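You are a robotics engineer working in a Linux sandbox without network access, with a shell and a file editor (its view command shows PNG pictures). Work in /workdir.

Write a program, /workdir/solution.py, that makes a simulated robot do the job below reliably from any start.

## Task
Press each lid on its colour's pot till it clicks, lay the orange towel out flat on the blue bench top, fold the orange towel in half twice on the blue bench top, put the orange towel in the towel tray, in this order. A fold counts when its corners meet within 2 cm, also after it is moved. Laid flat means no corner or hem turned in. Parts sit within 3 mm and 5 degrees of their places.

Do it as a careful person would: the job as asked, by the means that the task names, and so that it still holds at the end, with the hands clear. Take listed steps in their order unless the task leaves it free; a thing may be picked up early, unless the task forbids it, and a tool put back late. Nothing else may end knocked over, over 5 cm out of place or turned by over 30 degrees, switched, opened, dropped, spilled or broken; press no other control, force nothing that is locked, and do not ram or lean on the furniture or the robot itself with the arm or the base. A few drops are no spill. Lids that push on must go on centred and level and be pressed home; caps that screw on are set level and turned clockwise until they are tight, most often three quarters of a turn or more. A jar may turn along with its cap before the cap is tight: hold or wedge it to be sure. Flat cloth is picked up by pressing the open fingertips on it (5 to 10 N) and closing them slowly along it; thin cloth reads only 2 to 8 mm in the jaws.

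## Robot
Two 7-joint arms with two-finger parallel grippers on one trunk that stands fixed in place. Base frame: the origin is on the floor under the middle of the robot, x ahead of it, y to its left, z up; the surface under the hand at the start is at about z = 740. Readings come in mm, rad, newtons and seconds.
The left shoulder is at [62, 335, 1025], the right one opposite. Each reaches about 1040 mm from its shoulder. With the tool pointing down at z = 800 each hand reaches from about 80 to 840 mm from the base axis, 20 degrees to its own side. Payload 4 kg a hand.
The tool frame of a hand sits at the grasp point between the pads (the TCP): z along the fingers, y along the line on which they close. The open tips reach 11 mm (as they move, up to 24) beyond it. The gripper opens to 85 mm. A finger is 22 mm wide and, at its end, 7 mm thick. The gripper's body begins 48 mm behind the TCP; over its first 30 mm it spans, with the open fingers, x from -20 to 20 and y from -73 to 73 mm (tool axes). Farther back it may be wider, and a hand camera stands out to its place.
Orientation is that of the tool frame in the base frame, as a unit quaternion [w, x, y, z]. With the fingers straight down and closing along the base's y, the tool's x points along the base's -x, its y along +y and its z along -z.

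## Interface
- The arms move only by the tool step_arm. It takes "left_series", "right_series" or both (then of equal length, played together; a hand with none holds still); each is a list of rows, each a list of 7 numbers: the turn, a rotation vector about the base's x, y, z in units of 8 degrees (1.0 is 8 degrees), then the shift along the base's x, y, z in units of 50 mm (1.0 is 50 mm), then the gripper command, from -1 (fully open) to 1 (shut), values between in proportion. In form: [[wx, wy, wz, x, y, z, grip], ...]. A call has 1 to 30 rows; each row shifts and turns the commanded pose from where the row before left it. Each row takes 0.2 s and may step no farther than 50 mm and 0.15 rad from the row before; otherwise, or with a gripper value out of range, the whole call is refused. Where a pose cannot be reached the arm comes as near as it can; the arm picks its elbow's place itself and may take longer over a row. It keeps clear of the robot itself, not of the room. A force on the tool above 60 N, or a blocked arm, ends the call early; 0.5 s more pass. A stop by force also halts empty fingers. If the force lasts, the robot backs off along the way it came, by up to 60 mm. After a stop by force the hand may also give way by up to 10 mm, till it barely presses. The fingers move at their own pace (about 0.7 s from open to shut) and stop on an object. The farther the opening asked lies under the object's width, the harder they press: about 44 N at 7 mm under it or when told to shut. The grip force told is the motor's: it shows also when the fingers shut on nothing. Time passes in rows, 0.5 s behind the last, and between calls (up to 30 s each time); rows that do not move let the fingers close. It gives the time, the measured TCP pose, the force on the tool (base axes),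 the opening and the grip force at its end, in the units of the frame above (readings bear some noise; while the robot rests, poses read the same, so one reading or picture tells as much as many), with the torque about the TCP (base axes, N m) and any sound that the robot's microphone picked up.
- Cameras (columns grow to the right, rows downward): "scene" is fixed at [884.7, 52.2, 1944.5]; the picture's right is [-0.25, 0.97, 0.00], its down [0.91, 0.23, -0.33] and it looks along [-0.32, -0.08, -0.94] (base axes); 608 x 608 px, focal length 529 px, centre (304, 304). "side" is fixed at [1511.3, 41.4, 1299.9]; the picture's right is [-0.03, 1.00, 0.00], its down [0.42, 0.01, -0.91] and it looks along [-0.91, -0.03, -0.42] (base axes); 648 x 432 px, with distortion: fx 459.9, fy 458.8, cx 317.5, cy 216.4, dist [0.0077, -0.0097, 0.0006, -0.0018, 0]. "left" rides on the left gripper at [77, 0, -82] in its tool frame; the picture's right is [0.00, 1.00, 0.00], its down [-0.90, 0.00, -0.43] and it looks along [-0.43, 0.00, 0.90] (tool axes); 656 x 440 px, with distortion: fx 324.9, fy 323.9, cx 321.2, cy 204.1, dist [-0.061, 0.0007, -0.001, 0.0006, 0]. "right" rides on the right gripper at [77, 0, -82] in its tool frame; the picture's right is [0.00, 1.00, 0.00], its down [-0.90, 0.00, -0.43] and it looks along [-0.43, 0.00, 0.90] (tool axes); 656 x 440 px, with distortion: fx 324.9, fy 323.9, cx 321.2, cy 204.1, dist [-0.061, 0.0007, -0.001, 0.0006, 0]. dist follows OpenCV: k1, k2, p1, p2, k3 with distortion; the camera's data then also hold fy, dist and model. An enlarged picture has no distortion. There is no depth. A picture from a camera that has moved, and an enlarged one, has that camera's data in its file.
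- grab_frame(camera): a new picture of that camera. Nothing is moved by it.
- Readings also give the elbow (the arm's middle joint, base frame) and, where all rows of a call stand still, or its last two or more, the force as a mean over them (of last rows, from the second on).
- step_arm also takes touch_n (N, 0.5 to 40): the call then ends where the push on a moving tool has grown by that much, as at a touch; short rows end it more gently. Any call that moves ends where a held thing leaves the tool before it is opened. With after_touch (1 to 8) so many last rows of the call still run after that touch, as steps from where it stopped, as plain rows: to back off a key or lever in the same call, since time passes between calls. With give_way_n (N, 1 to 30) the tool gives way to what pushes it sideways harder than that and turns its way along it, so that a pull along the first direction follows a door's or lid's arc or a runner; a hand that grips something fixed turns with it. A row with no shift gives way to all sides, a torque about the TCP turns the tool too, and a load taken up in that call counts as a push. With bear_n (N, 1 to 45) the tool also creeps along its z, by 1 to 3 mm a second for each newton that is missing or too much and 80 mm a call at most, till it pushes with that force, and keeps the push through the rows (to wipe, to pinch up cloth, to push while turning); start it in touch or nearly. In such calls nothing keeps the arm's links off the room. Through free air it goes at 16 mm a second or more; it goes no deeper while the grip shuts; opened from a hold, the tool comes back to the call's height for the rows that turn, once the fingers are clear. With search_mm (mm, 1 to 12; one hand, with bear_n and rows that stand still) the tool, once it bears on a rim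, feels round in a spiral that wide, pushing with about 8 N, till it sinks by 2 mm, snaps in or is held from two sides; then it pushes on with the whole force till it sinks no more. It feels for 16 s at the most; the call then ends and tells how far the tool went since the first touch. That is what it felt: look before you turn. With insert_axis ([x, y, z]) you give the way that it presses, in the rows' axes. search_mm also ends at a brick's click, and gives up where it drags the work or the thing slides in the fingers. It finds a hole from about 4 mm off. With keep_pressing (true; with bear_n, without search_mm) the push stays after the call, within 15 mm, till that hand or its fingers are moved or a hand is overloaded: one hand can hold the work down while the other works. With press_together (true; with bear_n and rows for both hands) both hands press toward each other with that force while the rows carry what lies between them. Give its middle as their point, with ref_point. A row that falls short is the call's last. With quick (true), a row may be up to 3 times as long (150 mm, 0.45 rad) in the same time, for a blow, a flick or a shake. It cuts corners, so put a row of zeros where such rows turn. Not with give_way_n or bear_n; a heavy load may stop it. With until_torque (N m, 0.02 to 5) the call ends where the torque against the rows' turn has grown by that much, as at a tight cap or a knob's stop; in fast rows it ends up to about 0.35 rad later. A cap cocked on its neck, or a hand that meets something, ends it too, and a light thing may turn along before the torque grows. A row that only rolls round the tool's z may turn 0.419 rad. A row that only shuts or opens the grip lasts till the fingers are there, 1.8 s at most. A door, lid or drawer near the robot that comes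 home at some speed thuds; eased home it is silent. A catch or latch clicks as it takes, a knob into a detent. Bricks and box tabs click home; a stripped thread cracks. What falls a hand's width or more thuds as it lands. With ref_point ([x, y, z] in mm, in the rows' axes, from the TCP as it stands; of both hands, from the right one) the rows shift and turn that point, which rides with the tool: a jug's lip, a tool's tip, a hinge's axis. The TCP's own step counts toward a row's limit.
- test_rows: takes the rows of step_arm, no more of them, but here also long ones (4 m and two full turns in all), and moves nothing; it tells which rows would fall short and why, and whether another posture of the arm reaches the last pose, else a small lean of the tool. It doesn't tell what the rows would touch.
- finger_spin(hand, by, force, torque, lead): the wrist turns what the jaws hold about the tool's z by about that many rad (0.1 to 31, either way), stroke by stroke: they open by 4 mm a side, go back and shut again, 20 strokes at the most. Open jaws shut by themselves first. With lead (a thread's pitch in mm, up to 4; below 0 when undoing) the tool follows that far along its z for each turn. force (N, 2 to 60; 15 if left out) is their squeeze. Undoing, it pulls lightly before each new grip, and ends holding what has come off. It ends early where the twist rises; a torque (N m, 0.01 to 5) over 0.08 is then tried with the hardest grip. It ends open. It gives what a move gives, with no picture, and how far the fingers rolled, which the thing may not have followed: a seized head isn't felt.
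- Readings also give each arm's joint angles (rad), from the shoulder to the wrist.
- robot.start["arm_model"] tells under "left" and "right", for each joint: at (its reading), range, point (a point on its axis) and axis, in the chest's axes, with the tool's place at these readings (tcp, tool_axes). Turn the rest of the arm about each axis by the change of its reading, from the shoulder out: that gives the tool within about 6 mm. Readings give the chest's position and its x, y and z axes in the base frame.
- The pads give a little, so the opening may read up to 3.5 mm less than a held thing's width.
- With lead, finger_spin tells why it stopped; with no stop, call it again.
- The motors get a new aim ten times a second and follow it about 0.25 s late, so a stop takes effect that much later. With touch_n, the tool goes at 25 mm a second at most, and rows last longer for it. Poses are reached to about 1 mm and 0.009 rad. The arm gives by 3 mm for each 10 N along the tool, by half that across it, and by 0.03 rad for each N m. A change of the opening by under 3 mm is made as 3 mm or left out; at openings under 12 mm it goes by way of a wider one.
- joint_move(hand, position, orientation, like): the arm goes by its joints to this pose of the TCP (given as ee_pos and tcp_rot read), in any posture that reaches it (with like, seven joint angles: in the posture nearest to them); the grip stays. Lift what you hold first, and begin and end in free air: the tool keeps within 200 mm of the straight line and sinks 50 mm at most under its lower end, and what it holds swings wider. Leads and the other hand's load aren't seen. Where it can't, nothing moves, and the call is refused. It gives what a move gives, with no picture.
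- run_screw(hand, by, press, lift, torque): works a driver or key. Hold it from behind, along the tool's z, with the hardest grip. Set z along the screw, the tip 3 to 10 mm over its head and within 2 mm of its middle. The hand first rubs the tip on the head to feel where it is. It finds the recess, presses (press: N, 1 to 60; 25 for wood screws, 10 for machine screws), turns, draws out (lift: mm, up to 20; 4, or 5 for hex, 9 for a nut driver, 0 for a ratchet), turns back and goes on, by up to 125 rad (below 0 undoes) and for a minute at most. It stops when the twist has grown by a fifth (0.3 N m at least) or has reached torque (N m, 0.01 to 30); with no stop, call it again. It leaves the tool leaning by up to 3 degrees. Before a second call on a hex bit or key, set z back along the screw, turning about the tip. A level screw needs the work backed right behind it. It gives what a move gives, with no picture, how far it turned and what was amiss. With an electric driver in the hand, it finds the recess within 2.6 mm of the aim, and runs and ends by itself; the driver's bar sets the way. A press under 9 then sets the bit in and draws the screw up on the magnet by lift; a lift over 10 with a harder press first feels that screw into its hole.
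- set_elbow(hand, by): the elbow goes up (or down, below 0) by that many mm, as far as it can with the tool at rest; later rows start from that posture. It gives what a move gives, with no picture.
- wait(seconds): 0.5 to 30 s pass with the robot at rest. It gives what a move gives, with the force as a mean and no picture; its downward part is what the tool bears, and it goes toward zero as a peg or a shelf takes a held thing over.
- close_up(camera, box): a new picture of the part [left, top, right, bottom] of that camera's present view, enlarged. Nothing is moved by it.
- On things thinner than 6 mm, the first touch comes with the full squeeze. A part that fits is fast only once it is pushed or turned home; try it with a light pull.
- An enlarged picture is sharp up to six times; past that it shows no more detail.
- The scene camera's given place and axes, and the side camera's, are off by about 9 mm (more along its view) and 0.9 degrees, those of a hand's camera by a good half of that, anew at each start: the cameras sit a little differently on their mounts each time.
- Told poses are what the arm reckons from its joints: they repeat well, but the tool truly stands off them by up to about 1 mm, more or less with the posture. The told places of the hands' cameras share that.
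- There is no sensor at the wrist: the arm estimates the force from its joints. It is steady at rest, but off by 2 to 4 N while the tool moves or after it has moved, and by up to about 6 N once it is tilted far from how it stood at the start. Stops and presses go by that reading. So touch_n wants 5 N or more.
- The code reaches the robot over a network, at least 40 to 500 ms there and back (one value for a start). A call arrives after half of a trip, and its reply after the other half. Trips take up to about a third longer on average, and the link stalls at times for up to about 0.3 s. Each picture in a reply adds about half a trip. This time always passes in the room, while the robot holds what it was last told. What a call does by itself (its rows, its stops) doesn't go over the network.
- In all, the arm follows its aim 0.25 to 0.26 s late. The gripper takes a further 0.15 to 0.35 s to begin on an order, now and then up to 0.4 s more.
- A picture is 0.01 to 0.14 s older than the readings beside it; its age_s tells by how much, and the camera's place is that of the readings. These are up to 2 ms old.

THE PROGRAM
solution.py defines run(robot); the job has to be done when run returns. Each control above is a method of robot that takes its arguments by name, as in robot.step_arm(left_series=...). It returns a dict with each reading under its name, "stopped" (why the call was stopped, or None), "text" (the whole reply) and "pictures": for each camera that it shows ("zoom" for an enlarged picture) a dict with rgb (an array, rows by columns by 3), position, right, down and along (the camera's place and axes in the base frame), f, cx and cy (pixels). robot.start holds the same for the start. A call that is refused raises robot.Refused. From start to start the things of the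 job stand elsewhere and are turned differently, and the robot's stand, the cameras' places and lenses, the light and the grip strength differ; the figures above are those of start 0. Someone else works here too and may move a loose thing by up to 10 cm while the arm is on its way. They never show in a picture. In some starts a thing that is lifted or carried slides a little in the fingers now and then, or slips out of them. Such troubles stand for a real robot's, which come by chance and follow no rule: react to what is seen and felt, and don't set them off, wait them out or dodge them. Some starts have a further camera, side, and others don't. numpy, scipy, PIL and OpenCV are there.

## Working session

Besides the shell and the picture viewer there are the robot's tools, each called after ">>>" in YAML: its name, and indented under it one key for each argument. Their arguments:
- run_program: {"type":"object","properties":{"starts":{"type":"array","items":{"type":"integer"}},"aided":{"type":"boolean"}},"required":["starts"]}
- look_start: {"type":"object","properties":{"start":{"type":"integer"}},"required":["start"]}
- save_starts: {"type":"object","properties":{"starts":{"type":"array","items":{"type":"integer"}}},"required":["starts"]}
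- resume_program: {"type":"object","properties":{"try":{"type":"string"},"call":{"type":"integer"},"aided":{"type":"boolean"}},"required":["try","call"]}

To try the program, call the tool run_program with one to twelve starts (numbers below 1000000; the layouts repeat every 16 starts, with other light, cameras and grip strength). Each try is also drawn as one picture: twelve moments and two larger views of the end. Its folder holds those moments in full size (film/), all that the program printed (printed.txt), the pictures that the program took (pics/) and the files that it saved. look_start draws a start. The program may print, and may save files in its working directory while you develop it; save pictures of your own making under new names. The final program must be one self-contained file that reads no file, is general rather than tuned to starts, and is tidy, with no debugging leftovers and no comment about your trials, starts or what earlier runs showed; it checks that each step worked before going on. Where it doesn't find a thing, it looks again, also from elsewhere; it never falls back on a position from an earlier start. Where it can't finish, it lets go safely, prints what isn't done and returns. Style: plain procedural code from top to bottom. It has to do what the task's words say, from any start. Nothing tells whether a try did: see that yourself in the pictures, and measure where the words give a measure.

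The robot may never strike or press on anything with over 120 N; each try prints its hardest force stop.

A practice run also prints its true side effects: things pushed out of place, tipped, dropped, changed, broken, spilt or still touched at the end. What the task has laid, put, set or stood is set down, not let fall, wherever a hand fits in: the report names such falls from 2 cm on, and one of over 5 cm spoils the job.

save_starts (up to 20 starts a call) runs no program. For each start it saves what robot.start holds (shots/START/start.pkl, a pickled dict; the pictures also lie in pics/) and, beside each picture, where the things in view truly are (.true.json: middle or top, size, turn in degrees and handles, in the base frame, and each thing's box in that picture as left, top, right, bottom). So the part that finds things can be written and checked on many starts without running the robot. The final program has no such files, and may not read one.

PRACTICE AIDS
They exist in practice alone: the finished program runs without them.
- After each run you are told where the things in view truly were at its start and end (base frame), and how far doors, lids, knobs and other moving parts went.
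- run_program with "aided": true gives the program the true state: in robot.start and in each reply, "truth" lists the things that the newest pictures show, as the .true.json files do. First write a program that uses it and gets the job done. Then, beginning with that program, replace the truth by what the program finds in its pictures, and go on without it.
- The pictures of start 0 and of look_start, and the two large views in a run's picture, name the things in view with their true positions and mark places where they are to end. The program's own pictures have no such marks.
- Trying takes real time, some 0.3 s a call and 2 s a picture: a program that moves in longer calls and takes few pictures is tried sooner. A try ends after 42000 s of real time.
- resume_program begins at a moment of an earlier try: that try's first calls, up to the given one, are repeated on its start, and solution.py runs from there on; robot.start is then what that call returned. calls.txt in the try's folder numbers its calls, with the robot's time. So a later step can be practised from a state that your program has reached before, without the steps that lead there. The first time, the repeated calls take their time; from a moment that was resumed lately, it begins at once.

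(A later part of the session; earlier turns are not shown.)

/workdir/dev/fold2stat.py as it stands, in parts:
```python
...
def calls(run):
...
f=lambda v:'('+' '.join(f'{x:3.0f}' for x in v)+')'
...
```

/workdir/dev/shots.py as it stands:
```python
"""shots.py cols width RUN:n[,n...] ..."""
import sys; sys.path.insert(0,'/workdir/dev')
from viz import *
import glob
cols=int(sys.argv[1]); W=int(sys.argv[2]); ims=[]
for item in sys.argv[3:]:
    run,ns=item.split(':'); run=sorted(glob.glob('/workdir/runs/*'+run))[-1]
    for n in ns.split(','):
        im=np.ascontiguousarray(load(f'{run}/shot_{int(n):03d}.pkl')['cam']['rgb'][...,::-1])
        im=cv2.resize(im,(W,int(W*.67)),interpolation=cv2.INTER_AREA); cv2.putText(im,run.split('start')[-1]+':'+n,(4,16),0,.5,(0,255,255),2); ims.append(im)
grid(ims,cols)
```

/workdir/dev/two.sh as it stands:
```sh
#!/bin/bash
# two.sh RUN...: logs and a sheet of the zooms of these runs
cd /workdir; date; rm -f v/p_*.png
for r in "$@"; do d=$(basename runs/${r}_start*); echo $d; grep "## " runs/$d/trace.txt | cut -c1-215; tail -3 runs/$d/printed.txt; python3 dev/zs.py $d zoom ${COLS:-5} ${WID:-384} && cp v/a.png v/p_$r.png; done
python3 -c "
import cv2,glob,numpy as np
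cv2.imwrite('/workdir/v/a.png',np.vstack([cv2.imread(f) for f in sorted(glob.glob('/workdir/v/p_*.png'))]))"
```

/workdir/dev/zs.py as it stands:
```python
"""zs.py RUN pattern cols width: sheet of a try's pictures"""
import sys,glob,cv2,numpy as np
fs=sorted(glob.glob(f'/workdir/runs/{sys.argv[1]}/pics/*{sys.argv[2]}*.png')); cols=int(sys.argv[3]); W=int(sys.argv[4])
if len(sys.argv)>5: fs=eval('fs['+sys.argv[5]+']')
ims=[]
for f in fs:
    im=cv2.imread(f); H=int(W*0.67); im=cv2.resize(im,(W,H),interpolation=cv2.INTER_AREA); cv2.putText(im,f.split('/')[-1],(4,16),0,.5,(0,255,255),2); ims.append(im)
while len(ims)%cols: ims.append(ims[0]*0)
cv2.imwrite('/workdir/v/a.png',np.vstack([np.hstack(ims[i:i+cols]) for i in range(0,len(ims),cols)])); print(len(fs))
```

```bash
cd /workdir && bash dev/two.sh 104 105 | grep -vE "undist|edge (is|was)|slack"; grep -h '!!' runs/10[45]_*/trace.txt | cut -c1-200 | grep -v "stopped in row"
```

```text
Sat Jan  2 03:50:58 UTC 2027
104_start140
## shape [511. -43.] -90 [293.7 216.7] [1.9 2.1] [0.7 0.7 3.9 4.4] 1.3
## pinched right [ 416. -190.] w 4.9 g 23.9 lean 6 twist 180
## pinched left [ 620. -162.] w 2.3 g 24.4 lean 13 twist 82
## layers right 4.9 0.0
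## layers left 2.3 0.0
## corner [ 402. -139.] -2.0 0.3
## corner [ 402. -139.] -2.3 0.4
## LG folded tip (392 -554 249) T (405 -130  11) B (411 -134   3) b (400 -133   1) t (397 -114   1) most 24 top 18.0 ( -1   2  -2)
## shape [513. -71.] -6 [218.4 148.5] [4.3 1.9] [1.9 2.8 3.5 4.4] 1.2
## edge [ 417.54289641 -135.6188935 ] loop [430.7673038  13.2067702]
## LG down tip (416 -154   0) T (405 -130  11) B (411 -134   3) b (400 -133   1) t (397 -114   1) most 24 top 18.0 ( -1   2  -0)
## LG push 0 tip (418 -143   0) T (405 -129  11) B (411 -133   3) b (399 -132   1) t (397 -114   1) most 24 top 18.0 ( -1  -0  -2)
## LG push 8 tip (417 -135   1) T (404 -120  11) B (410 -126   4) b (400 -124   3) t (397 -113   1) most 19 top 21.0 ( -2   0  -2)
## LG push 16 tip (418 -127   1) T (405 -112  11) B (411 -117   4) b (400 -115   3) t (397 -106   1) most 18 top 23.0 ( -3  -1  -2)
## LG push 24 tip (419 -118   1) T (406 -104  10) B (412 -109   4) b (401 -107   3) t (397 -98   1) most 19 top 23.0 ( -0   1  -0)
## LG push 32 tip (420 -111   1) T (407 -96  10) B (412 -101   4) b (402 -99   4) t (398 -89   1) most 19 top 23.0 ( -2   1  -0)
## LG push 40 tip (421 -103   0) T (408 -89   9) B (414 -94   4) b (403 -92   3) t (399 -79   1) most 21 top 22.0 ( -3   2  -0)
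## LG back tip (419 -133   2) T (404 -94   8) B (408 -99   3) b (401 -98   1) t (399 -80   1) most 21 top 18.0 ( -2   2  -2)
## LG up tip (417 -134  51) T (404 -94   8) B (408 -99   3) b (401 -98   1) t (399 -80   1) most 21 top 18.0 ( -0   1  -1)
## shape [521. -56.] -16 [217.9 148.3] [5.2 2. ] [1.4 2.7 5.1 5.8] 1.6
5
105_start140
## shape [511. -43.] -90 [293.7 216.7] [1.9 2.1] [0.7 0.7 3.9 4.4] 1.3
## pinched right [ 416. -190.] w 4.9 g 23.9 lean 6 twist 180
## pinched left [ 620. -162.] w 2.3 g 24.4 lean 14 twist 82
## layers right 4.9 0.0
## layers left 2.3 0.0
## corner [ 406. -141.] -0.9 0.8
## corner [ 405. -142.] -0.9 0.5
## LG folded tip (392 -554 249) T (410 -133  10) B (413 -121   4) b (406 -139   1) t (402 -119   1) most 20 top 19.0 ( -0   1  -2)
## shape [515. -72.] -3 [217.8 145.6] [1.8 0.7] [1.9 1.9 4.  2.2] 1.6
## edge [ 423.67342946 -139.96638151] loop [429.33697488   5.92186485]
## LG down tip (423 -159  -0) T (410 -134  10) B (413 -121   4) b (406 -139   1) t (402 -119   1) most 20 top 19.0 ( -0   1  -0)
## LG push 0 tip (423 -147   0) T (409 -133  10) B (413 -120   4) b (406 -137   1) t (402 -119   1) most 19 top 19.0 ( -0   1  -3)
## LG push 8 tip (423 -138   2) T (409 -125  10) B (414 -114   9) b (405 -131   1) t (402 -118   1) most 21 top 23.0 ( -1  -0  -3)
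## LG push 16 tip (424 -131   1) T (410 -117  10) B (414 -109  11) b (406 -124   1) t (402 -116   1) most 20 top 25.0 ( -1  -0   0)
## LG push 24 tip (424 -123   1) T (410 -109  11) B (414 -102  13) b (406 -116   1) t (403 -110   1) most 20 top 26.0 ( -3   1   1)
## LG push 32 tip (425 -115   1) T (411 -101  11) B (415 -94  13) b (407 -107   1) t (404 -104   1) most 19 top 31.0 ( -2  -1   3)
## LG push 40 tip (425 -108   1) T (411 -94  12) B (415 -87  14) b (407 -100   1) t (404 -97   1) most 20 top 33.0 ( -3  -2   1)
## LG back tip (424 -136   2) T (406 -114   9) B (410 -108   6) b (404 -120   2) t (400 -102   1) most 18 top 30.0 ( -1   1  -2)
## LG up tip (424 -137  50) T (406 -114   9) B (410 -109   6) b (404 -120   2) t (400 -103   1) most 17 top 23.0 ( -2   2  -2)
## shape [515. -63.] -7 [217.2 145. ] [ 3.7 10.8] [1.4 4.4 4.  5.6] 1.7
5
```

View /workdir/v/a.png

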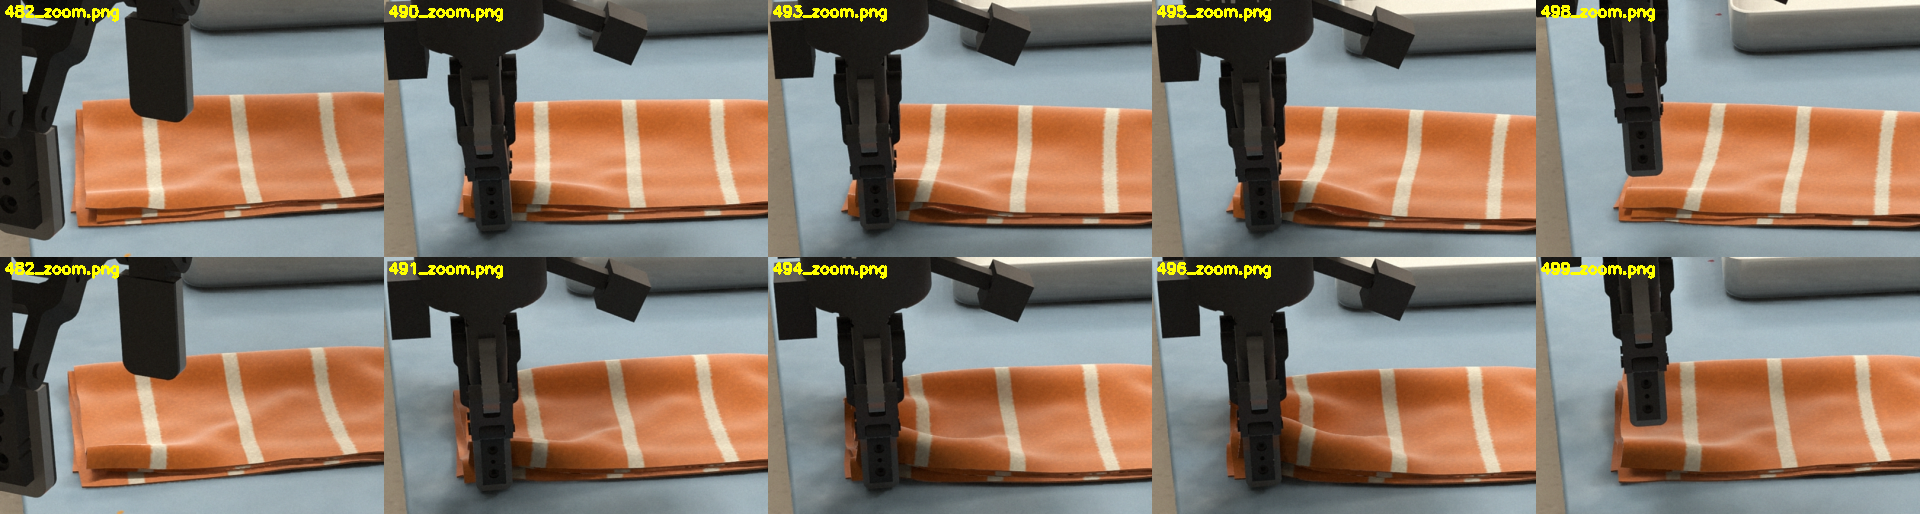

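```bash
cd /workdir && cat > dev/transferstat.py <<'EOF'
import sys,glob,re,numpy as np
sys.path.insert(0,'/workdir/dev')
from fold2stat import calls,f
def most(o): return max(np.linalg.norm(u-v) for u in o for v in o)
for g in sys.argv[1:]:
 for run in sorted(glob.glob('/workdir/runs/'+g)):
    C=calls(run); top=None
    for i,c in enumerate(C):
        N=c['notes']
        if 'STAGE flat' in N: top=set(np.argsort(c['tw'][:,0])[:2])
        if 'STAGE fold1' in N:
            o=c['tw']; R=set(np.argsort(o[:,1])[:2]); T=(R&top).pop(); B=(R-top).pop(); t=(top-R).pop(); b=({0,1,2,3}-R-top).pop()
        if 'STAGE fold2' in N:
            out=[]
            def show(tag,d,ang):
                o=d['tw']; a=np.radians(ang); M=np.array([[np.cos(a),np.sin(a),0],[-np.sin(a),np.cos(a),0],[0,0,1]])
                out.append(f"   {d['n']} {tag:7s} ang {ang:4.0f} T-t {f(M@(o[T]-o[t]))} B-t {f(M@(o[B]-o[t]))} b-t {f(M@(o[b]-o[t]))} zt {o[t][2]:.0f} most {most(o):.0f} w {d['P']['l'][1]}")
            ang=0
            for d in C[i:]:
                S=' '.join(d['notes']); sh=[n for n in d['notes'] if n.startswith('shape')]
                if sh: ang=float(re.findall(r'-?\d+\.?\d*',sh[0])[2]); show('shape',d,ang); out[-1]+=' '+sh[0][6:]
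                elif 'REPORT eased' in S: show('eased',d,ang)
                elif 'REPORT laid' in S: show('laid',d,0)
                if 'LOST' in S or 'STAGE tray' in S: break
            if len(out)>1: print(run[-12:]); print('\n'.join(out))
EOF
python3 dev/transferstat.py '097_*' '080_*' | cut -c1-200
```

```text
097_start133
   283 shape   ang   -3 T-t (  0  -3   4) B-t (  4  -5   3) b-t (  4 -10   0) zt 1 most 10 w 84.7 [485. -50.] -3 [210.  146.5] [11.6  6.1] [2.4 1.9 4.7 8.3] 3.4
   291 eased   ang   -3 T-t (  0  -3   3) B-t (  4  -4   2) b-t (  4 -10   0) zt 1 most 10 w 4.9
   296 laid    ang    0 T-t (  6 119  10) B-t (  4   1   3) b-t (  8  -3   1) zt 5 most 122 w 4.9
   300 shape   ang   35 T-t ( 73  93  10) B-t (  3  -1   3) b-t (  4  -6   1) zt 5 most 121 w 85.1 [548. 352.] 35 [208.8 145.3] [ 3.4 14.9] [ 0.7  2.5  6.2 11.8] 1.8
097_start134
   443 shape   ang    3 T-t ( -7 -25   3) B-t (  7 -17   5) b-t ( -7 -42   0) zt 1 most 42 w 84.8 [455. -15.] 3 [208.  147.5] [3.7 9.8] [0.6 0.8 7.8 2.9] 1.2
   451 eased   ang    3 T-t ( -6 -25   3) B-t (  8 -16   4) b-t ( -5 -42   0) zt 1 most 42 w 4.8
   456 laid    ang    0 T-t ( 10   3  13) B-t ( 14  13   8) b-t ( 24  -1  26) zt 5 most 35 w 4.5
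   460 shape   ang   35 T-t ( 10  -2  12) B-t ( 19   1   8) b-t ( 18 -18  24) zt 5 most 35 w 85.1 [587. 344.] 35 [212.1 150.1] [13.7 20.8] [ 0.4  0.5 15.1  0.7] 1.6
097_start136
   497 shape   ang    6 T-t (  2   1  24) B-t (  5   9   2) b-t (  7 -14  -4) zt 5 most 32 w 84.8 [ 477. -118.] 6 [215.2 143.6] [5.5 4.9] [2.1 1.  6.8 5.5] 1.4
   505 eased   ang    6 T-t (  1   1  23) B-t (  4   9   1) b-t (  8 -14  -4) zt 5 most 31 w 2.4
   519 eased   ang    6 T-t (  1  -0  22) B-t (  4   8   1) b-t (  8 -14  -4) zt 5 most 30 w 4.1
   524 laid    ang    0 T-t ( -4   2   6) B-t (  0   5   2) b-t ( 17  -4   0) zt 7 most 23 w 4.1
   528 shape   ang   41 T-t ( -2   3   6) B-t (  3   4   2) b-t (  9 -14   0) zt 7 most 21 w 85.3 [539. 268.] 41 [211.5 145.5] [ 6.5 25.4] [ 2.4  2.2 14.4  0.4] 2.4
097_start137
   288 shape   ang   -1 T-t ( 10 -11   5) B-t ( 13  -7   5) b-t (  4 -11   5) zt 1 most 16 w 84.8 [465. -84.] -1 [211.4 143.7] [0.1 1.9] [0.8 1.3 3.1 1.7] 1.2
   296 eased   ang   -1 T-t ( 10 -11   6) B-t ( 13  -7   5) b-t (  4 -11   5) zt 1 most 16 w 4.4
   301 laid    ang    0 T-t (  8  -1   8) B-t ( 13  -4   6) b-t (  5  -8   7) zt 5 most 15 w 4.0
   305 shape   ang   -4 T-t (  7   0   8) B-t ( 11  -3   6) b-t (  4  -7   7) zt 5 most 13 w 85.2 [606. 355.] -4 [211.2 148.9] [12.5  5.6] [8.1 0.5 6.1 4.4] 1.3
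097_start139
   444 shape   ang   -1 T-t (  4   0  24) B-t (  8  11   7) b-t (  5 -11   1) zt 1 most 26 w 85.2 [470. -37.] -1 [206.9 146.1] [9.1 8.9] [1.3 2.5 5.1 1.4] 2.3
   455 eased   ang   -1 T-t (  4   0  23) B-t (  9  10   7) b-t (  4 -12   1) zt 1 most 25 w 8.0
   460 laid    ang    0 T-t (  3  14  25) B-t (  8  -1  13) b-t (  8  -7   2) zt 5 most 32 w 8.0
   464 shape   ang    9 T-t (  5  13  25) B-t (  8  -2  13) b-t (  7  -8   2) zt 5 most 32 w 84.8 [463. 371.] 9 [205.8 148.2] [ 0.7 12.2] [ 3.7  0.8 10.   2.2] 1.5
097_start143
   345 shape   ang    3 T-t ( 18 -23   6) B-t ( 21 -21   2) b-t ( 21 -35   0) zt 1 most 41 w 85.1 [480. -42.] 3 [208.  148.1] [ 0.6 13.6] [ 2.5  1.8 12.7  1.6] 2.7
   354 eased   ang    3 T-t ( 22 -20   6) B-t ( 25 -18   2) b-t ( 26 -32   0) zt 1 most 42 w 4.0
   359 laid    ang    0 T-t ( 26  -5   6) B-t ( 30   0   2) b-t ( 35  -8   0) zt 5 most 36 w 4.0
   363 shape   ang   32 T-t ( 19 -19   6) B-t ( 25 -16   2) b-t ( 25 -25   0) zt 5 most 36 w 85.1 [601. 382.] 32 [216.5 146.2] [32.1 16.4] [ 6.3  0.3 23.9  7.5] 2.1
080_start122
   339 shape   ang   25 T-t (  7   9   7) B-t ( 12  28   3) b-t ( 12 -22  14) zt 1 most 51 w 85.1 [464. -94.] 25 [212.9 152.7] [11.5 16.7] [0.2 1.4 5.4 0.4] 2.0
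   346 eased   ang   25 T-t (  7  10   6) B-t ( 13  28   3) b-t ( 13 -22  15) zt 1 most 52 w 8.8
   350 laid    ang    0 T-t (  4  20   9) B-t (  5  32   1) b-t ( 19 -13  14) zt 7 most 49 w 7.9
   354 shape   ang   11 T-t (  8  19   9) B-t ( 11  30   1) b-t ( 16 -17  14) zt 7 most 50 w 84.8 [683. 259.] 11 [212.7 156.2] [ 3.2 17.6] [ 1.1  0.3 13.5  1.6] 2.2
080_start124
   277 shape   ang    7 T-t (  6  -4   4) B-t (  5  -4   2) b-t (  2  -7   0) zt 1 most 8 w 85.1 [510. -74.] 7 [207.9 141.8] [2.2 7.1] [0.7 1.3 3.7 1.6] 4.0
   286 eased   ang    7 T-t (  4  -3   4) B-t (  4  -3   2) b-t (  2  -7   0) zt 1 most 8 w 5.5
   290 laid    ang    0 T-t ( -6   5   9) B-t ( -6   5   6) b-t (  3  -6   3) zt 5 most 15 w 5.2
   294 shape   ang    8 T-t ( -5   6   9) B-t ( -4   6   6) b-t (  3  -6   3) zt 5 most 16 w 85.1 [696. 267.] 8 [211.3 147. ] [4.5 8.3] [ 1.5  1.4 10.7  0.7] 1.6
080_start125
   324 shape   ang   17 T-t ( 11   6   9) B-t (  5   5   3) b-t ( 13 -15   3) zt 1 most 22 w 84.8 [ 499. -182.] 17 [213.  152.9] [13.7  9.7] [ 0.8  0.7 12.   3.6] 2.1
   331 eased   ang   17 T-t ( 10   6   9) B-t (  4   5   3) b-t ( 13 -15   3) zt 1 most 22 w 9.2
   335 laid    ang    0 T-t (  6  18  11) B-t ( -3  16   7) b-t ( 16  -9   3) zt 5 most 32 w 5.6
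   339 shape   ang   12 T-t ( 11  16  11) B-t (  1  16   7) b-t ( 14 -12   4) zt 5 most 31 w 84.8 [589. 160.] 12 [208.  154.6] [10.  19.7] [ 2.5  0.8 16.   2.4] 2.4
```

```bash
cd /workdir && python3 dev/shots.py 4 480 097_start133:283,300 097_start134:443,460 097_start136:497,528 097_start137:288,305 097_start139:444,464 097_start143:345,363 2>&1 | tail -2; for s in 133 134 136 137 139 143; do grep -E "^## (tray|strip)" runs/097_start$s/trace.txt | tail -2 | tr '\n' ' '; echo; done
```

```text
## strip 272.0 [-320.  170.] ## tray [523. 335.] 20 [300. 240.] 
## strip 272.0 [-268.  201.] ## tray [556. 347.] 11 [299. 229.] 
## tray [528. 253.] 24 [301. 240.] ## tray [528. 254.] 24 [301. 241.] 
## strip 322.0 [-371.  195.] ## tray [593. 329.] -5 [301. 240.] 
## strip 270.0 [-321.  210.] ## tray [453. 351.] 6 [300. 241.] 
## strip 318.0 [-320.  185.] ## tray [595. 359.] 27 [300. 238.] 
```

View /workdir/v/a.png

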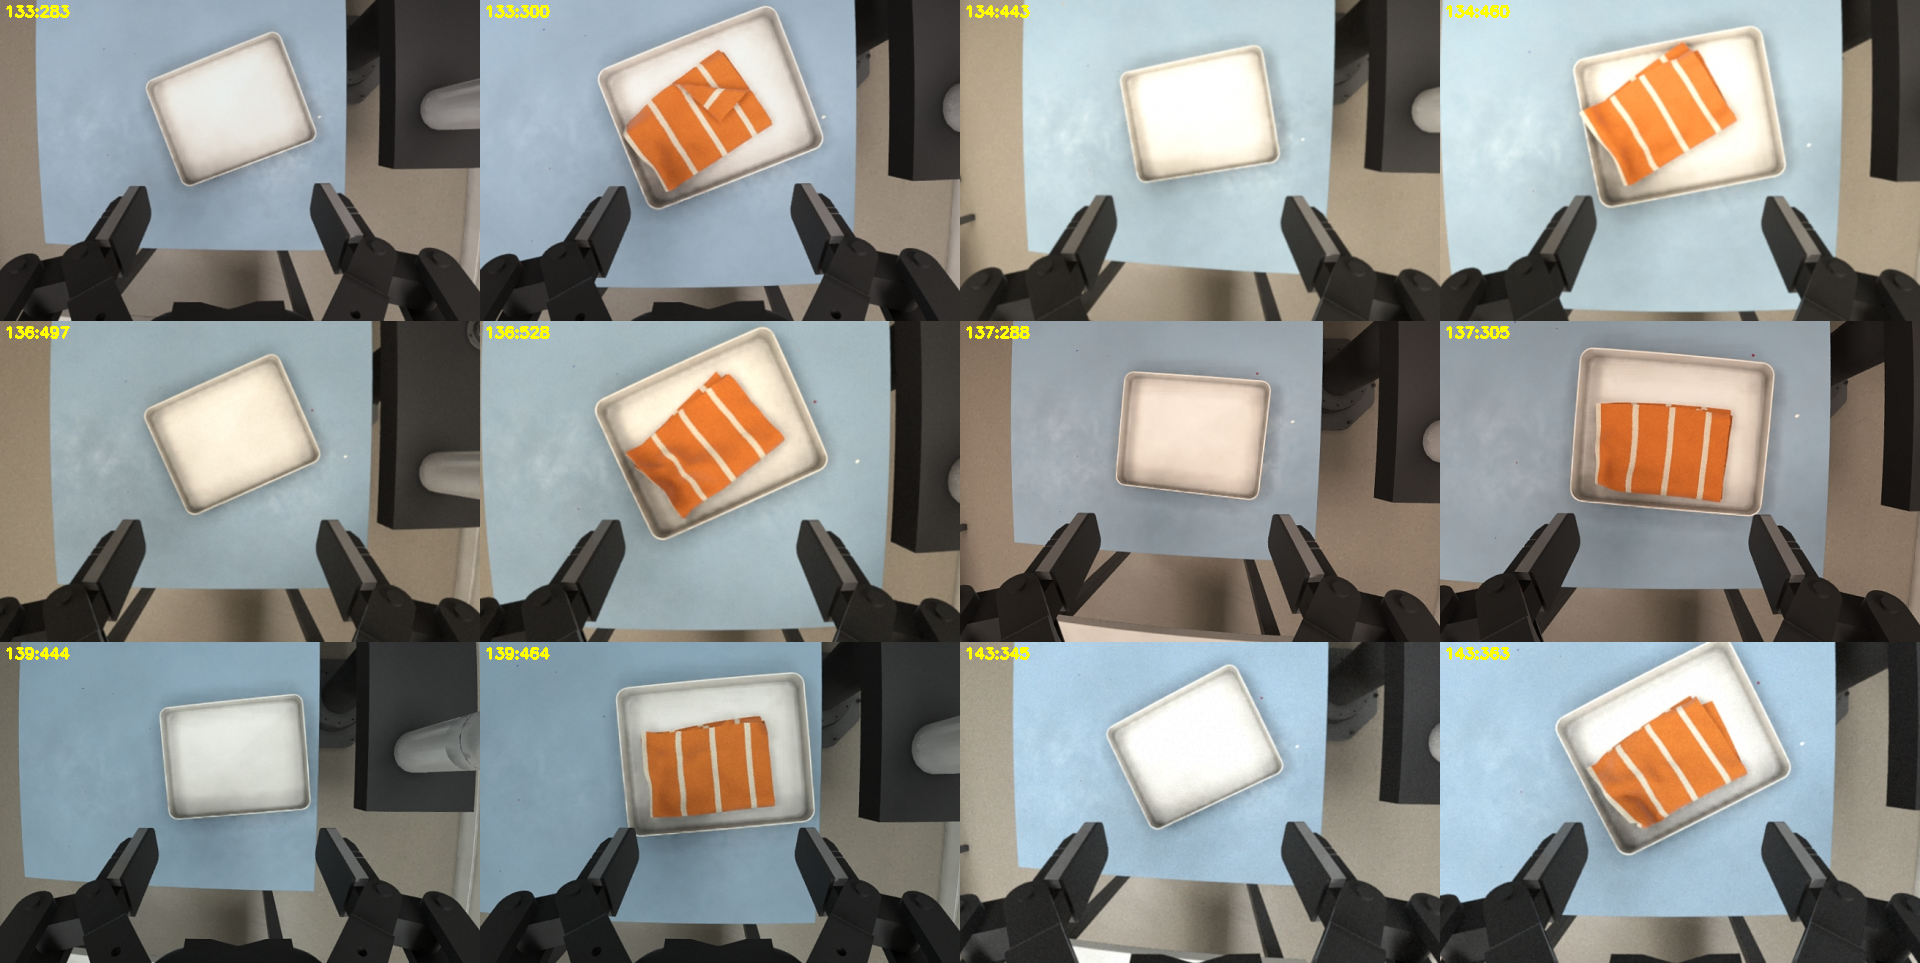

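```bash
cd /workdir && awk '/^289 /,/^298 /' runs/097_start133/trace.txt | cut -c1-190; cat runs/097_start133/calls.txt | sed -n '325,350p' | cut -c1-100; ls runs/097_start133/film; cat dev/70_twohandB.txt | tail -60
```

```text
289 step take_edges<put_in_tray<see_to_towel left_=16 bear_=10 t=473.1 real=990
     l [557.1, -11.6, 767.7] F=[-0.3, -0.9, 9.3] w=4.9 g=37.0 q=[0.4, 1.1, -0.4, 1.1, 0.4, 1.1, 0.8]
     towel [[388, -115, 743], [387, -120, 741], [384, -110, 741], [383, -113, 744]] open=0.22 top=772.0
## REPORT shut hems 5 4 sides 5 10 diag 7 9 top 772.0 open 0.22 [[388, -115, 3], [387, -120, 1], [384, -110, 1], [383, -113, 4]]
290 step ease_up<take_edges<put_in_tray left_=6 t=474.8 real=1002
     l [554.7, -8.6, 774.3] F=[-0.3, 0.1, -0.8] w=4.9 g=37.2 q=[0.4, 1.1, -0.4, 1.1, 0.3, 1.1, 0.8]
     towel [[388, -116, 743], [387, -121, 741], [384, -111, 741], [384, -114, 744]] open=0.22 top=778.0
## pinched left [585. -11.] w 4.9 g 37.2 lean 6 twist 90
291 step take_edges<put_in_tray<see_to_towel left_=3 t=476.0 real=1008
     l [554.8, -8.7, 795.0] F=[-0.7, -0.7, -4.2] w=4.9 g=36.8 q=[0.4, 1.0, -0.4, 1.1, 0.3, 1.2, 0.8]
     towel [[391, -116, 743], [390, -122, 741], [387, -112, 741], [387, -115, 744]] open=0.22 top=799.0
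## REPORT eased hems 6 4 sides 4 10 diag 6 8 top 799.0 open 0.22 [[391, -116, 3], [390, -122, 1], [387, -112, 1], [387, -115, 4]]
292 grab side_view<report<take_edges<put_in_tray camer=side
293 step snap<holds_all_layers<take_edges left_=1 t=476.9 real=1014
     l [554.8, -8.7, 794.9] F=[-0.8, -0.7, -4.1] w=4.9 g=37.0 q=[0.4, 1.0, -0.4, 1.1, 0.3, 1.2, 0.8]
     towel [[391, -116, 743], [390, -122, 741], [387, -112, 741], [386, -115, 744]] open=0.22 top=799.0
294 grab view_from<snap<holds_all_layers<take_edges camer=left
## layers left 4.9 0.06
295 step carry<draw_into_tray<put_in_tray left_=30 t=483.6 real=1057
     l [515.0, 345.8, 824.1] F=[-1.3, -2.4, -1.3] w=4.9 g=36.4 q=[-0.2, 0.6, -0.2, 1.8, 0.2, 0.8, 0.6]
     towel [[501, 209, 806], [506, 210, 806], [500, 203, 798], [476, 269, 755]] open=0.19 top=827.0
296 step carry<draw_into_tray<put_in_tray left_=9 t=486.0 real=1074
     l [579.8, 422.9, 780.1] F=[-3.3, -2.8, 5.0] w=4.9 g=36.9 q=[-0.4, 0.9, -0.3, 1.5, 0.3, 0.8, 1.0]
     towel [[505, 234, 748], [509, 230, 746], [501, 233, 745], [507, 352, 755]] open=0.23 top=785.0
## REPORT laid hems 6 120 sides 118 9 diag 5 122 top 785.0 open 0.23 [[505, 234, 8], [509, 230, 6], [501, 233, 5], [507, 352, 15]]
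297 step leave_holds<draw_into_tray<put_in_tray left_=8 t=488.2 real=1082
     l [598.1, 431.4, 818.2] F=[0.1, -0.1, -1.4] w=39.9 g=0.0 q=[-0.4, 0.8, -0.3, 1.4, 0.3, 0.9, 1.1]
     towel [[505, 236, 748], [509, 232, 746], [502, 235, 745], [508, 353, 755]] open=0.25 top=774.0
## REPORT released hems 6 119 sides 117 8 diag 4 121 top 774.0 open 0.25 [[505, 236, 8], [509, 232, 6], [502, 235, 5], [508, 353, 15]]
298 step cross<travel<look left_=9 t=490.9 real=1084
00_0s.png
01_28s.png
02_51s.png
03_80s.png
04_103s.png
05_129s.png
06_170s.png
07_213s.png
08_269s.png
09_325s.png
10_408s.png
11_496s.png
            return overview(400, lay_doubled(holds, hem, angle))
        plan = overview(430, shape["centre"])
    raise Lost


def lay_in_tray(angle):
    """Lifts the towel, which lies at that angle, by its last crease and trails it in over the tray's rim."""
    centre, along, _ = state["tray"]
    start, span, line = held_line()
    across, aligned = left_of(along), line + wrap(angle_of(along) - angle)
    carry({hand: leant_out(hand, shifted(aim[hand], [0, 0, 20])) for hand in HANDS}, step=10)
    carry(both_holding(start, 90, span, line), both_holding(start, 150, span, line), step=20)
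    report('hanging')  #dev
    for way, height in ((-175, 142), (-100, 132), (-40, 100), (10, 55), (40, 12)): carry(both_holding(centre + way * across, height, span, aligned), step=16); report('station')  #dev
    report('laid')  #dev
    leave_holds(dict.fromkeys(HANDS, (across, TIPPING)))
    withdraw(HANDS)


def put_in_tray(plan):
    """Takes the folded towel by its last crease into the tray, and checks that it lies there as neatly."""
    find_tray([state["tray"][0]] + tray_spots())
    for count in range(4):
        shape = shape_of(plan)
        if not neatly_folded(shape, FOLDED_TWICE, 8 if count else 0):
            break
        near, far = (nearest(shape["corners"], shape["centre"] + way * shape["along"] + 70 * left_of(shape["along"]), 200)
                     for way in (-100, 100))
        line = unit(far - near)
        edges = {hand: (end - SIDE[hand] * GRIP_MARGIN * line, -left_of(line), 27, angle_of(line) + 180, 5, 8)
                 for hand, end in (("left", far), ("right", near))}
        if take_edges(plan, edges, line, dict.fromkeys(HANDS, 3.0)):
            lay_in_tray(angle_of(shape["along"]))
            shape = shape_of(overview(400, state["tray"][0]))
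            if neatly_folded(shape, FOLDED_TWICE, 2) and max(outside("tray", corner) for corner in shape["corners"]) < 0:
                return
            break
        plan = overview(400, shape["centre"])
    raise Lost


def see_to_towel():
    """Spreads, folds and puts away the towel, beginning again wherever a step has gone wrong."""
    find_free_strip()
    state["deadline"] = state["reply"]["time"] + TOWEL_TIME
    for attempt in range(5):
        plan = spread_towel(stacked=attempt > 0)
        note('STAGE flat')  #dev
        try:
            plan = fold_across(plan)
            note('STAGE fold1')  #dev
            plan = fold_again(plan)
            note('STAGE fold2')  #dev
            put_in_tray(plan)
            note('STAGE tray')  #dev
            return
        except Lost:
            note('LOST', __import__('traceback').format_exc().split('File')[-2:])  #dev
            put_down()
    raise Trouble("the towel did not come out neatly folded")
```

```bash
cd /workdir && for r in runs/0[4-7][0-9]_*; do [ -f $r/trace.txt ] || continue; if grep -qE "lay_in_tray|draw_into_tray|put_in_tray|TRAY" $r/trace.txt; then echo "== $r $(grep -oE 'lay_in_tray|draw_into_tray' $r/trace.txt | head -1)"; awk '/put_in_tray|TRAY/{f=1} f' $r/trace.txt | grep -E "^## (REPORT|LG|REL|pinched)" | cut -c1-175 | head -9; fi; done 2>/dev/null | head -150
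```

```text
== runs/046_start105 lay_in_tray
## pinched right [ 376. -116.] w 4.0 g 31.4 lean 10 twist -180
## pinched left [ 560. -116.] w 3.6 g 31.7 lean 0 twist 0
## REPORT hanging hems 7 15 sides 16 7 diag 9 14 top 943.0 open 0.07 [[488, 439, 55], [495, 441, 56], [493, 443, 62], [499, 429, 62]]
## REPORT laid hems 8 32 sides 28 4 diag 7 32 top 777.0 open 0.24 [[490, 407, 22], [497, 411, 21], [496, 410, 25], [495, 380, 15]]
## REPORT released hems 7 32 sides 28 4 diag 8 31 top 763.0 open 0.26 [[490, 405, 20], [496, 409, 19], [496, 409, 23], [495, 378, 15]]
## REPORT overview hems 7 32 sides 28 4 diag 8 31 top 763.0 open 0.26 [[490, 405, 20], [496, 409, 19], [496, 409, 23], [495, 378, 15]]
== runs/050_start105 
## pinched right [ 368. -117.] w 2.5 g 28.5 lean 10 twist -180
## pinched left [ 552. -111.] w 3.6 g 30.4 lean 0 twist 0
## REPORT overview hems 5 14 sides 18 11 diag 7 22 top 762.0 open 0.26 [[353, 24, 3], [357, 27, 4], [350, 19, 7], [351, 6, 2]]
## pinched right [ 367. -116.] w 2.2 g 31.7 lean 10 twist 180
## pinched left [ 551. -113.] w 3.6 g 31.8 lean 0 twist 0
## REPORT overview hems 5 12 sides 18 12 diag 9 21 top 761.0 open 0.26 [[354, 26, 3], [358, 28, 4], [350, 19, 7], [351, 8, 2]]
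## pinched right [ 367. -116.] w 2.2 g 31.6 lean 10 twist 180
## pinched left [ 551. -115.] w 3.6 g 31.8 lean 0 twist 0
## REPORT hanging hems 15 24 sides 141 163 diag 158 145 top 944.0 open 0.13 [[589, 323, 5], [602, 330, 5], [485, 421, 73], [506, 422, 62]]
== runs/052_start105 
## REPORT down hems 5 19 sides 18 7 diag 3 21 top 760.0 open 0.26 [[351, 20, 3], [356, 22, 3], [350, 21, 6], [349, 2, 2]]
## pinched right [ 366. -127.] w 2.5 g 31.9 lean 11 twist 180
## pinched left [ 552. -121.] w 4.0 g 32.2 lean 4 twist 0
## REPORT eased hems 4 16 sides 18 9 diag 6 21 top 770.0 open 0.24 [[351, 27, 3], [355, 29, 3], [348, 24, 7], [349, 9, 2]]
## REPORT overview hems 4 8 sides 17 22 diag 18 20 top 761.0 open 0.27 [[353, 36, 4], [357, 38, 4], [343, 21, 6], [350, 19, 2]]
## REPORT down hems 5 8 sides 17 23 diag 18 21 top 761.0 open 0.27 [[353, 36, 4], [357, 39, 4], [343, 21, 6], [350, 19, 2]]
## pinched right [ 359. -115.] w 4.3 g 8.3 lean 11 twist -180
## pinched left [ 545. -113.] w 4.0 g 31.7 lean 4 twist 0
## REPORT eased hems 4 9 sides 17 22 diag 19 20 top 772.0 open 0.25 [[346, 37, 4], [349, 39, 4], [336, 21, 6], [344, 20, 2]]
== runs/054_start105 
## REPORT down hems 11 17 sides 12 12 diag 6 10 top 769.0 open 0.26 [[334, 2, 5], [343, -4, 5], [338, 6, 8], [335, -10, 2]]
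## REPORT shut hems 13 17 sides 13 12 diag 8 10 top 769.0 open 0.25 [[337, 4, 7], [347, -5, 6], [345, 6, 9], [338, -8, 3]]
## pinched right [ 357. -129.] w 3.6 g 31.4 lean 40 twist -180
## pinched left [ 543. -114.] w 6.1 g 4.3 lean 0 twist 0
## REPORT eased hems 13 17 sides 13 12 diag 8 10 top 783.0 open 0.23 [[336, 0, 7], [346, -9, 6], [344, 2, 9], [337, -12, 3]]
## REPORT hanging hems 22 24 sides 29 12 diag 18 16 top 949.0 open 0.07 [[497, 437, 53], [502, 428, 73], [495, 437, 71], [496, 413, 70]]
## REPORT laid hems 14 21 sides 17 12 diag 8 14 top 785.0 open 0.23 [[495, 401, 8], [504, 390, 9], [502, 401, 12], [492, 384, 6]]
## REPORT released hems 15 21 sides 17 12 diag 9 12 top 772.0 open 0.25 [[494, 400, 9], [503, 388, 9], [502, 400, 12], [492, 383, 6]]
## REPORT overview hems 15 21 sides 17 12 diag 9 12 top 772.0 open 0.25 [[494, 400, 9], [503, 388, 9], [502, 400, 12], [492, 383, 6]]
== runs/064_start105 
## LG down tips [364, -49, 23] [549, -77, 7] c0,c3,c2,c1 [[368, 66, 15], [365, 71, 16], [370, 81, 3], [370, 77, 1]] most 19 top 20.0 [(43.6, 0.1), (44.3, 0.1)] Fx 0.9
## LG shut tips [363, -66, 10] [549, -77, 8] c0,c3,c2,c1 [[374, 64, 16], [371, 69, 16], [371, 80, 3], [371, 76, 1]] most 21 top 20.0 [(4.0, 32.1), (0.0, 26.3)] Fx 0.8
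## pinched right [364. -55.] w 0.0 g 26.2 lean 40 twist -180
## pinched left [549. -77.] w 3.6 g 31.6 lean 0 twist 0
## LG eased tips [363, -66, 24] [549, -77, 21] c0,c3,c2,c1 [[374, 63, 16], [372, 69, 16], [371, 80, 3], [371, 76, 1]] most 22 top 34.0 [(3.6, 31.6), (0.0, 26.2)] Fx 1.0
## LG overview tips [392, -556, 249] [465, 68, 285] c0,c3,c2,c1 [[374, 63, 16], [372, 69, 16], [371, 80, 3], [371, 76, 1]] most 22 top 18.0 [(85.3, 0.1), (85.3, 0.0)] Fx -1.7
## LG down tips [369, -51, 24] [552, -79, 7] c0,c3,c2,c1 [[374, 63, 16], [372, 69, 16], [371, 80, 3], [371, 76, 1]] most 22 top 18.0 [(43.9, 0.0), (44.3, 0.0)] Fx 1.3
## LG shut tips [366, -68, 10] [553, -79, 7] c0,c3,c2,c1 [[374, 63, 16], [371, 69, 16], [371, 80, 3], [371, 76, 1]] most 22 top 18.0 [(5.0, 5.7), (0.0, 24.9)] Fx 0.4
## pinched right [367. -58.] w 0.0 g 24.6 lean 40 twist -180
== runs/066_start105 
## LG shut tips [368, -26, 4] [550, -59, 2] c0,c3,c2,c1 [[377, 82, 13], [384, 99, 19], [386, 103, 3], [386, 99, 1]] most 25 top 24.0 [(6.8, 9.7), (3.6, 16.9)] Fx -0.4 leans [1
## pinched left [550. -58.] w 4.0 g 32.4 lean 8 twist 0
## pinched right [367. -26.] w 3.6 g 31.6 lean 25 twist 180
## LG eased tips [367, -27, 14] [550, -57, 11] c0,c3,c2,c1 [[375, 82, 13], [382, 99, 19], [384, 104, 3], [384, 99, 1]] most 26 top 31.0 [(4.0, 32.4), (3.6, 31.6)] Fx 1.0 leans
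## LG hanging tips [506, 421, 193] [691, 406, 187] c0,c3,c2,c1 [[484, 453, 97], [503, 453, 72], [495, 418, 59], [501, 411, 52]] most 64 top 210.0 [(4.0, 31.6), (3.2, 31.9)] Fx
## LG laid tips [495, 269, 26] [679, 254, 23] c0,c3,c2,c1 [[478, 367, 19], [495, 388, 25], [496, 397, 7], [504, 400, 5]] most 44 top 43.0 [(4.0, 31.3), (3.2, 31.9)] Fx 0.5 lea
## LG released tips [493, 261, 82] [678, 246, 79] c0,c3,c2,c1 [[478, 365, 19], [494, 385, 25], [495, 395, 7], [503, 398, 5]] most 44 top 25.0 [(29.9, 0.1), (30.2, 0.1)] Fx -0.
## LG overview tips [392, -555, 249] [592, 404, 285] c0,c3,c2,c1 [[478, 365, 19], [494, 385, 25], [495, 395, 7], [503, 398, 5]] most 44 top 25.0 [(85.3, 0.1), (85.0, 0.1)] Fx 
== runs/067_start105 
## LG shut tips [394, -97, 1] [587, -59, 2] c0,c3,c2,c1 [[369, -77, 1], [364, -71, 4], [398, -97, 0], [400, -96, 1]] most 44 top 22.0 [(1.1, 4.3), (0.0, 26.1)] Fx -0.6 leans [
## pinched left [584. -58.] w 0.0 g 25.4 lean 4 twist -80
## pinched right [395. -99.] w 0.0 g 25.9 lean 9 twist 180
## LG eased tips [395, -98, 13] [584, -58, 9] c0,c3,c2,c1 [[365, -76, 1], [361, -70, 5], [399, -106, 1], [401, -112, 2]] most 58 top 21.0 [(0.0, 25.4), (0.0, 25.9)] Fx -1.0 le
## LG overview tips [393, -557, 250] [479, 42, 283] c0,c3,c2,c1 [[373, -105, 1], [367, -100, 4], [413, -145, 1], [415, -150, 4]] most 69 top 21.0 [(85.3, 0.0), (85.3, 0.1)] Fx
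## LG down tips [420, -141, 3] [618, -59, 2] c0,c3,c2,c1 [[373, -105, 1], [366, -100, 4], [413, -145, 1], [416, -150, 5]] most 71 top 21.0 [(39.6, 0.2), (48.2, 0.0)] Fx 0.8 le
## LG shut tips [415, -117, 2] [600, -60, 2] c0,c3,c2,c1 [[375, -90, 1], [369, -85, 4], [412, -122, 0], [412, -121, 6]] most 57 top 21.0 [(0.0, 25.7), (6.5, 6.4)] Fx 0.1 leans
## pinched left [598. -60.] w 0.0 g 25.4 lean 4 twist -80
## pinched right [ 414. -118.] w 1.4 g 31.7 lean 9 twist -180
== runs/068_start105 lay_in_tray
## LG down tips [393, -554, 248] [380, -91, 2] c0,c3,c2,c1 [[380, -134, 4], [377, -132, 6], [373, -136, 1], [378, -142, 1]] most 11 top 22.0 [(49.3, 0.1), (85.0, 0.0)] Fx 0.2 
## LG shut tips [393, -554, 248] [404, -91, 3] c0,c3,c2,c1 [[397, -137, 13], [388, -119, 13], [391, -131, 1], [394, -140, 1]] most 25 top 21.0 [(10.8, 27.5), (85.0, 0.1)] Fx 0
## pinched left [404. -89.] w 10.1 g 25.9 lean 8 twist 90
## LG eased tips [393, -554, 248] [404, -89, 12] c0,c3,c2,c1 [[395, -135, 19], [387, -116, 22], [386, -129, 1], [392, -138, 14]] most 25 top 30.0 [(10.1, 25.9), (85.0, 0.1)] F
## LG hanging tips [393, -554, 248] [484, -96, 251] c0,c3,c2,c1 [[402, -166, 6], [464, -119, 266], [457, -159, 32], [392, -150, 1]] most 276 top 271.0 [(10.1, 26.8), (85.0, 0.
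## LG station tips [393, -554, 248] [689, 298, 249] c0,c3,c2,c1 [[521, 158, 5], [670, 281, 268], [650, 186, 64], [506, 192, 6]] most 326 top 270.0 [(10.1, 27.2), (85.0, 0.1)] 
## LG station tips [393, -554, 248] [690, 298, 192] c0,c3,c2,c1 [[519, 160, 7], [671, 279, 209], [653, 173, 52], [507, 191, 8]] most 279 top 213.0 [(10.1, 26.5), (85.0, 0.1)] 
## LG station tips [393, -554, 248] [652, 302, 179] c0,c3,c2,c1 [[519, 160, 7], [632, 280, 195], [653, 174, 53], [507, 191, 8]] most 250 top 200.0 [(10.1, 26.3), (85.0, 0.1)] 
## LG station tips [393, -554, 248] [615, 305, 150] c0,c3,c2,c1 [[519, 161, 7], [596, 283, 165], [652, 177, 54], [507, 192, 8]] most 214 top 170.0 [(10.1, 26.4), (85.0, 0.1)] 
== runs/069_start105 lay_in_tray
## LG down tips [392, -553, 249] [458, 3, 2] c0,c3,c2,c1 [[376, -132, 4], [373, -131, 5], [368, -138, 1], [373, -144, 2]] most 13 top 21.0 [(43.2, 0.1), (85.3, 0.0)] Fx -0.2 l
## LG shut tips [392, -553, 249] [462, -18, 3] c0,c3,c2,c1 [[377, -130, 5], [374, -128, 6], [367, -140, 1], [372, -146, 2]] most 19 top 30.0 [(5.8, 4.2), (85.3, 0.0)] Fx -0.1 
## pinched left [460. -18.] w 4.3 g 20.2 lean 8 twist 90
## LG eased tips [392, -553, 249] [460, -18, 14] c0,c3,c2,c1 [[377, -131, 5], [375, -129, 6], [367, -141, 1], [372, -147, 2]] most 19 top 38.0 [(4.3, 20.2), (85.3, 0.1)] Fx -0
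## LG hanging tips [392, -553, 249] [463, -79, 190] c0,c3,c2,c1 [[384, -78, 75], [381, -83, 82], [383, -59, 48], [388, -62, 47]] most 42 top 214.0 [(4.3, 20.3), (85.3, 0.1)] F
## LG station tips [392, -553, 249] [579, 252, 189] c0,c3,c2,c1 [[503, 264, 73], [499, 259, 81], [507, 293, 47], [511, 289, 47]] most 49 top 214.0 [(4.3, 19.7), (85.3, 0.1)] F
## LG station tips [392, -553, 249] [579, 252, 130] c0,c3,c2,c1 [[502, 256, 14], [498, 250, 21], [502, 295, 5], [508, 284, 5]] most 48 top 154.0 [(4.3, 20.2), (85.3, 0.0)] Fx 
## LG station tips [392, -553, 249] [580, 285, 119] c0,c3,c2,c1 [[507, 286, 5], [503, 282, 9], [507, 313, 5], [511, 291, 5]] most 32 top 143.0 [(4.3, 20.0), (85.3, 0.0)] Fx 0.
## LG station tips [392, -553, 249] [583, 319, 92] c0,c3,c2,c1 [[507, 286, 5], [503, 279, 5], [509, 314, 5], [509, 293, 5]] most 36 top 116.0 [(4.3, 20.0), (85.3, 0.1)] Fx 0.5
== runs/070_start105 lay_in_tray
## LG down tips [380, 4, 5] [551, 26, 2] c0,c3,c2,c1 [[384, -133, 3], [381, -132, 4], [377, -126, 1], [385, -135, 1]] most 12 top 19.0 [(43.2, 0.4), (43.2, 0.2)] Fx 0.1 leans 
## LG shut tips [384, -14, 4] [555, 4, 2] c0,c3,c2,c1 [[383, -138, 3], [379, -134, 5], [376, -132, 1], [384, -141, 1]] most 12 top 22.0 [(12.2, 31.0), (11.2, 31.6)] Fx -0.3 le
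## pinched left [554.   5.] w 11.9 g 30.2 lean 8 twist 0
## pinched right [382. -17.] w 10.4 g 30.2 lean 14 twist -180
## LG eased tips [383, -17, 13] [554, 4, 11] c0,c3,c2,c1 [[384, -142, 3], [379, -137, 6], [377, -136, 1], [385, -145, 1]] most 12 top 30.0 [(11.9, 30.2), (10.4, 30.2)] Fx -0.6
## LG hanging tips [384, -17, 153] [554, 4, 151] c0,c3,c2,c1 [[447, -41, 2], [375, -19, 40], [370, -15, 15], [448, -43, 1]] most 86 top 167.0 [(11.9, 29.7), (10.4, 30.4)] Fx 1
## LG station tips [491, 163, 144] [664, 145, 141] c0,c3,c2,c1 [[554, 89, 3], [483, 163, 31], [478, 168, 6], [554, 86, 1]] most 112 top 159.0 [(11.9, 29.8), (10.4, 30.2)] Fx 0
## LG station tips [497, 236, 135] [670, 221, 132] c0,c3,c2,c1 [[572, 125, 3], [484, 212, 23], [480, 214, 1], [572, 122, 1]] most 130 top 149.0 [(11.9, 29.6), (10.4, 30.0)] Fx
## LG station tips [503, 298, 103] [674, 280, 101] c0,c3,c2,c1 [[578, 129, 3], [478, 209, 25], [478, 207, 11], [578, 127, 1]] most 132 top 120.0 [(11.9, 29.4), (10.4, 30.0)] F
== runs/071_start105 lay_in_tray
## LG down tips [393, -554, 250] [569, -36, 2] c0,c3,c2,c1 [[385, -136, 3], [382, -138, 4], [378, -136, 1], [389, -146, 1]] most 15 top 22.0 [(40.3, 0.0), (85.3, 0.1)] leans [
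## LG shut tips [393, -554, 250] [551, -39, 2] c0,c3,c2,c1 [[383, -135, 3], [380, -137, 4], [376, -135, 1], [387, -146, 1]] most 16 top 32.0 [(4.7, 7.6), (85.3, 0.0)] leans [-
## pinched left [549. -40.] w 3.6 g 32.0 lean 8 twist 90
## LG eased tips [393, -554, 250] [548, -39, 12] c0,c3,c2,c1 [[380, -136, 3], [377, -137, 4], [373, -135, 1], [384, -146, 1]] most 16 top 43.0 [(3.6, 32.0), (85.3, 0.2)] leans
## LG hanging tips [393, -554, 250] [440, -60, 250] c0,c3,c2,c1 [[445, -121, 60], [441, -116, 63], [444, -97, 30], [446, -130, 63]] most 47 top 277.0 [(3.2, 31.5), (85.3, 0.1)
## LG station tips [393, -554, 250] [388, 344, 197] c0,c3,c2,c1 [[379, 280, 10], [376, 285, 13], [377, 302, 1], [381, 271, 12]] most 33 top 225.0 [(3.2, 31.4), (85.3, 0.1)] le
## LG station tips [393, -554, 250] [463, 338, 190] c0,c3,c2,c1 [[431, 277, 4], [426, 282, 4], [406, 298, 1], [432, 265, 7]] most 42 top 218.0 [(3.2, 31.5), (85.3, 0.1)] leans
## LG station tips [393, -554, 250] [534, 333, 150] c0,c3,c2,c1 [[424, 277, 2], [420, 283, 1], [405, 298, 1], [425, 265, 5]] most 39 top 180.0 [(3.2, 32.0), (85.3, 0.0)] leans
## LG station tips [393, -554, 250] [606, 327, 85] c0,c3,c2,c1 [[451, 265, 6], [450, 269, 8], [442, 288, 23], [454, 254, 5]] most 40 top 116.0 [(3.2, 31.8), (85.3, 0.0)] leans
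== runs/072_start105 lay_in_tray
## LG down tips [393, -553, 248] [553, -41, 1] c0,c3,c2,c1 [[382, -146, 4], [379, -145, 5], [372, -145, 1], [381, -153, 1]] most 12 top 22.0 [(50.0, 1.2), (85.3, 0.0)] leans [
## LG shut tips [393, -553, 248] [531, -49, 3] c0,c3,c2,c1 [[380, -143, 4], [377, -142, 5], [370, -142, 1], [379, -150, 1]] most 12 top 36.0 [(4.7, 19.7), (85.3, 0.1)] leans [
## pinched left [529. -46.] w 3.6 g 32.0 lean 6 twist 90
## LG eased tips [393, -553, 248] [529, -46, 11] c0,c3,c2,c1 [[380, -142, 4], [377, -141, 5], [370, -141, 1], [379, -149, 1]] most 12 top 48.0 [(3.6, 32.0), (85.3, 0.0)] leans
## LG hanging tips [393, -553, 248] [421, -70, 250] c0,c3,c2,c1 [[423, -89, 67], [420, -86, 67], [424, -67, 45], [425, -92, 60]] most 31 top 278.0 [(3.6, 31.6), (85.3, 0.0)] l
## LG station tips [393, -553, 248] [388, 345, 198] c0,c3,c2,c1 [[384, 326, 15], [382, 330, 14], [403, 348, 1], [385, 324, 8]] most 32 top 227.0 [(3.6, 31.6), (85.3, 0.0)] lea
## LG station tips [393, -553, 248] [463, 339, 190] c0,c3,c2,c1 [[431, 322, 8], [428, 326, 8], [417, 345, 1], [432, 320, 1]] most 29 top 218.0 [(3.6, 32.4), (85.3, 0.0)] leans
## LG station tips [393, -553, 248] [532, 334, 150] c0,c3,c2,c1 [[416, 318, 16], [413, 322, 18], [404, 341, 1], [415, 315, 11]] most 30 top 179.0 [(3.6, 31.8), (85.3, 0.2)] le
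## LG station tips [393, -553, 248] [601, 328, 85] c0,c3,c2,c1 [[458, 300, 7], [455, 302, 9], [445, 323, 20], [453, 299, 5]] most 29 top 114.0 [(3.6, 31.9), (85.3, 0.1)] leans
== runs/073_start105 lay_in_tray
```

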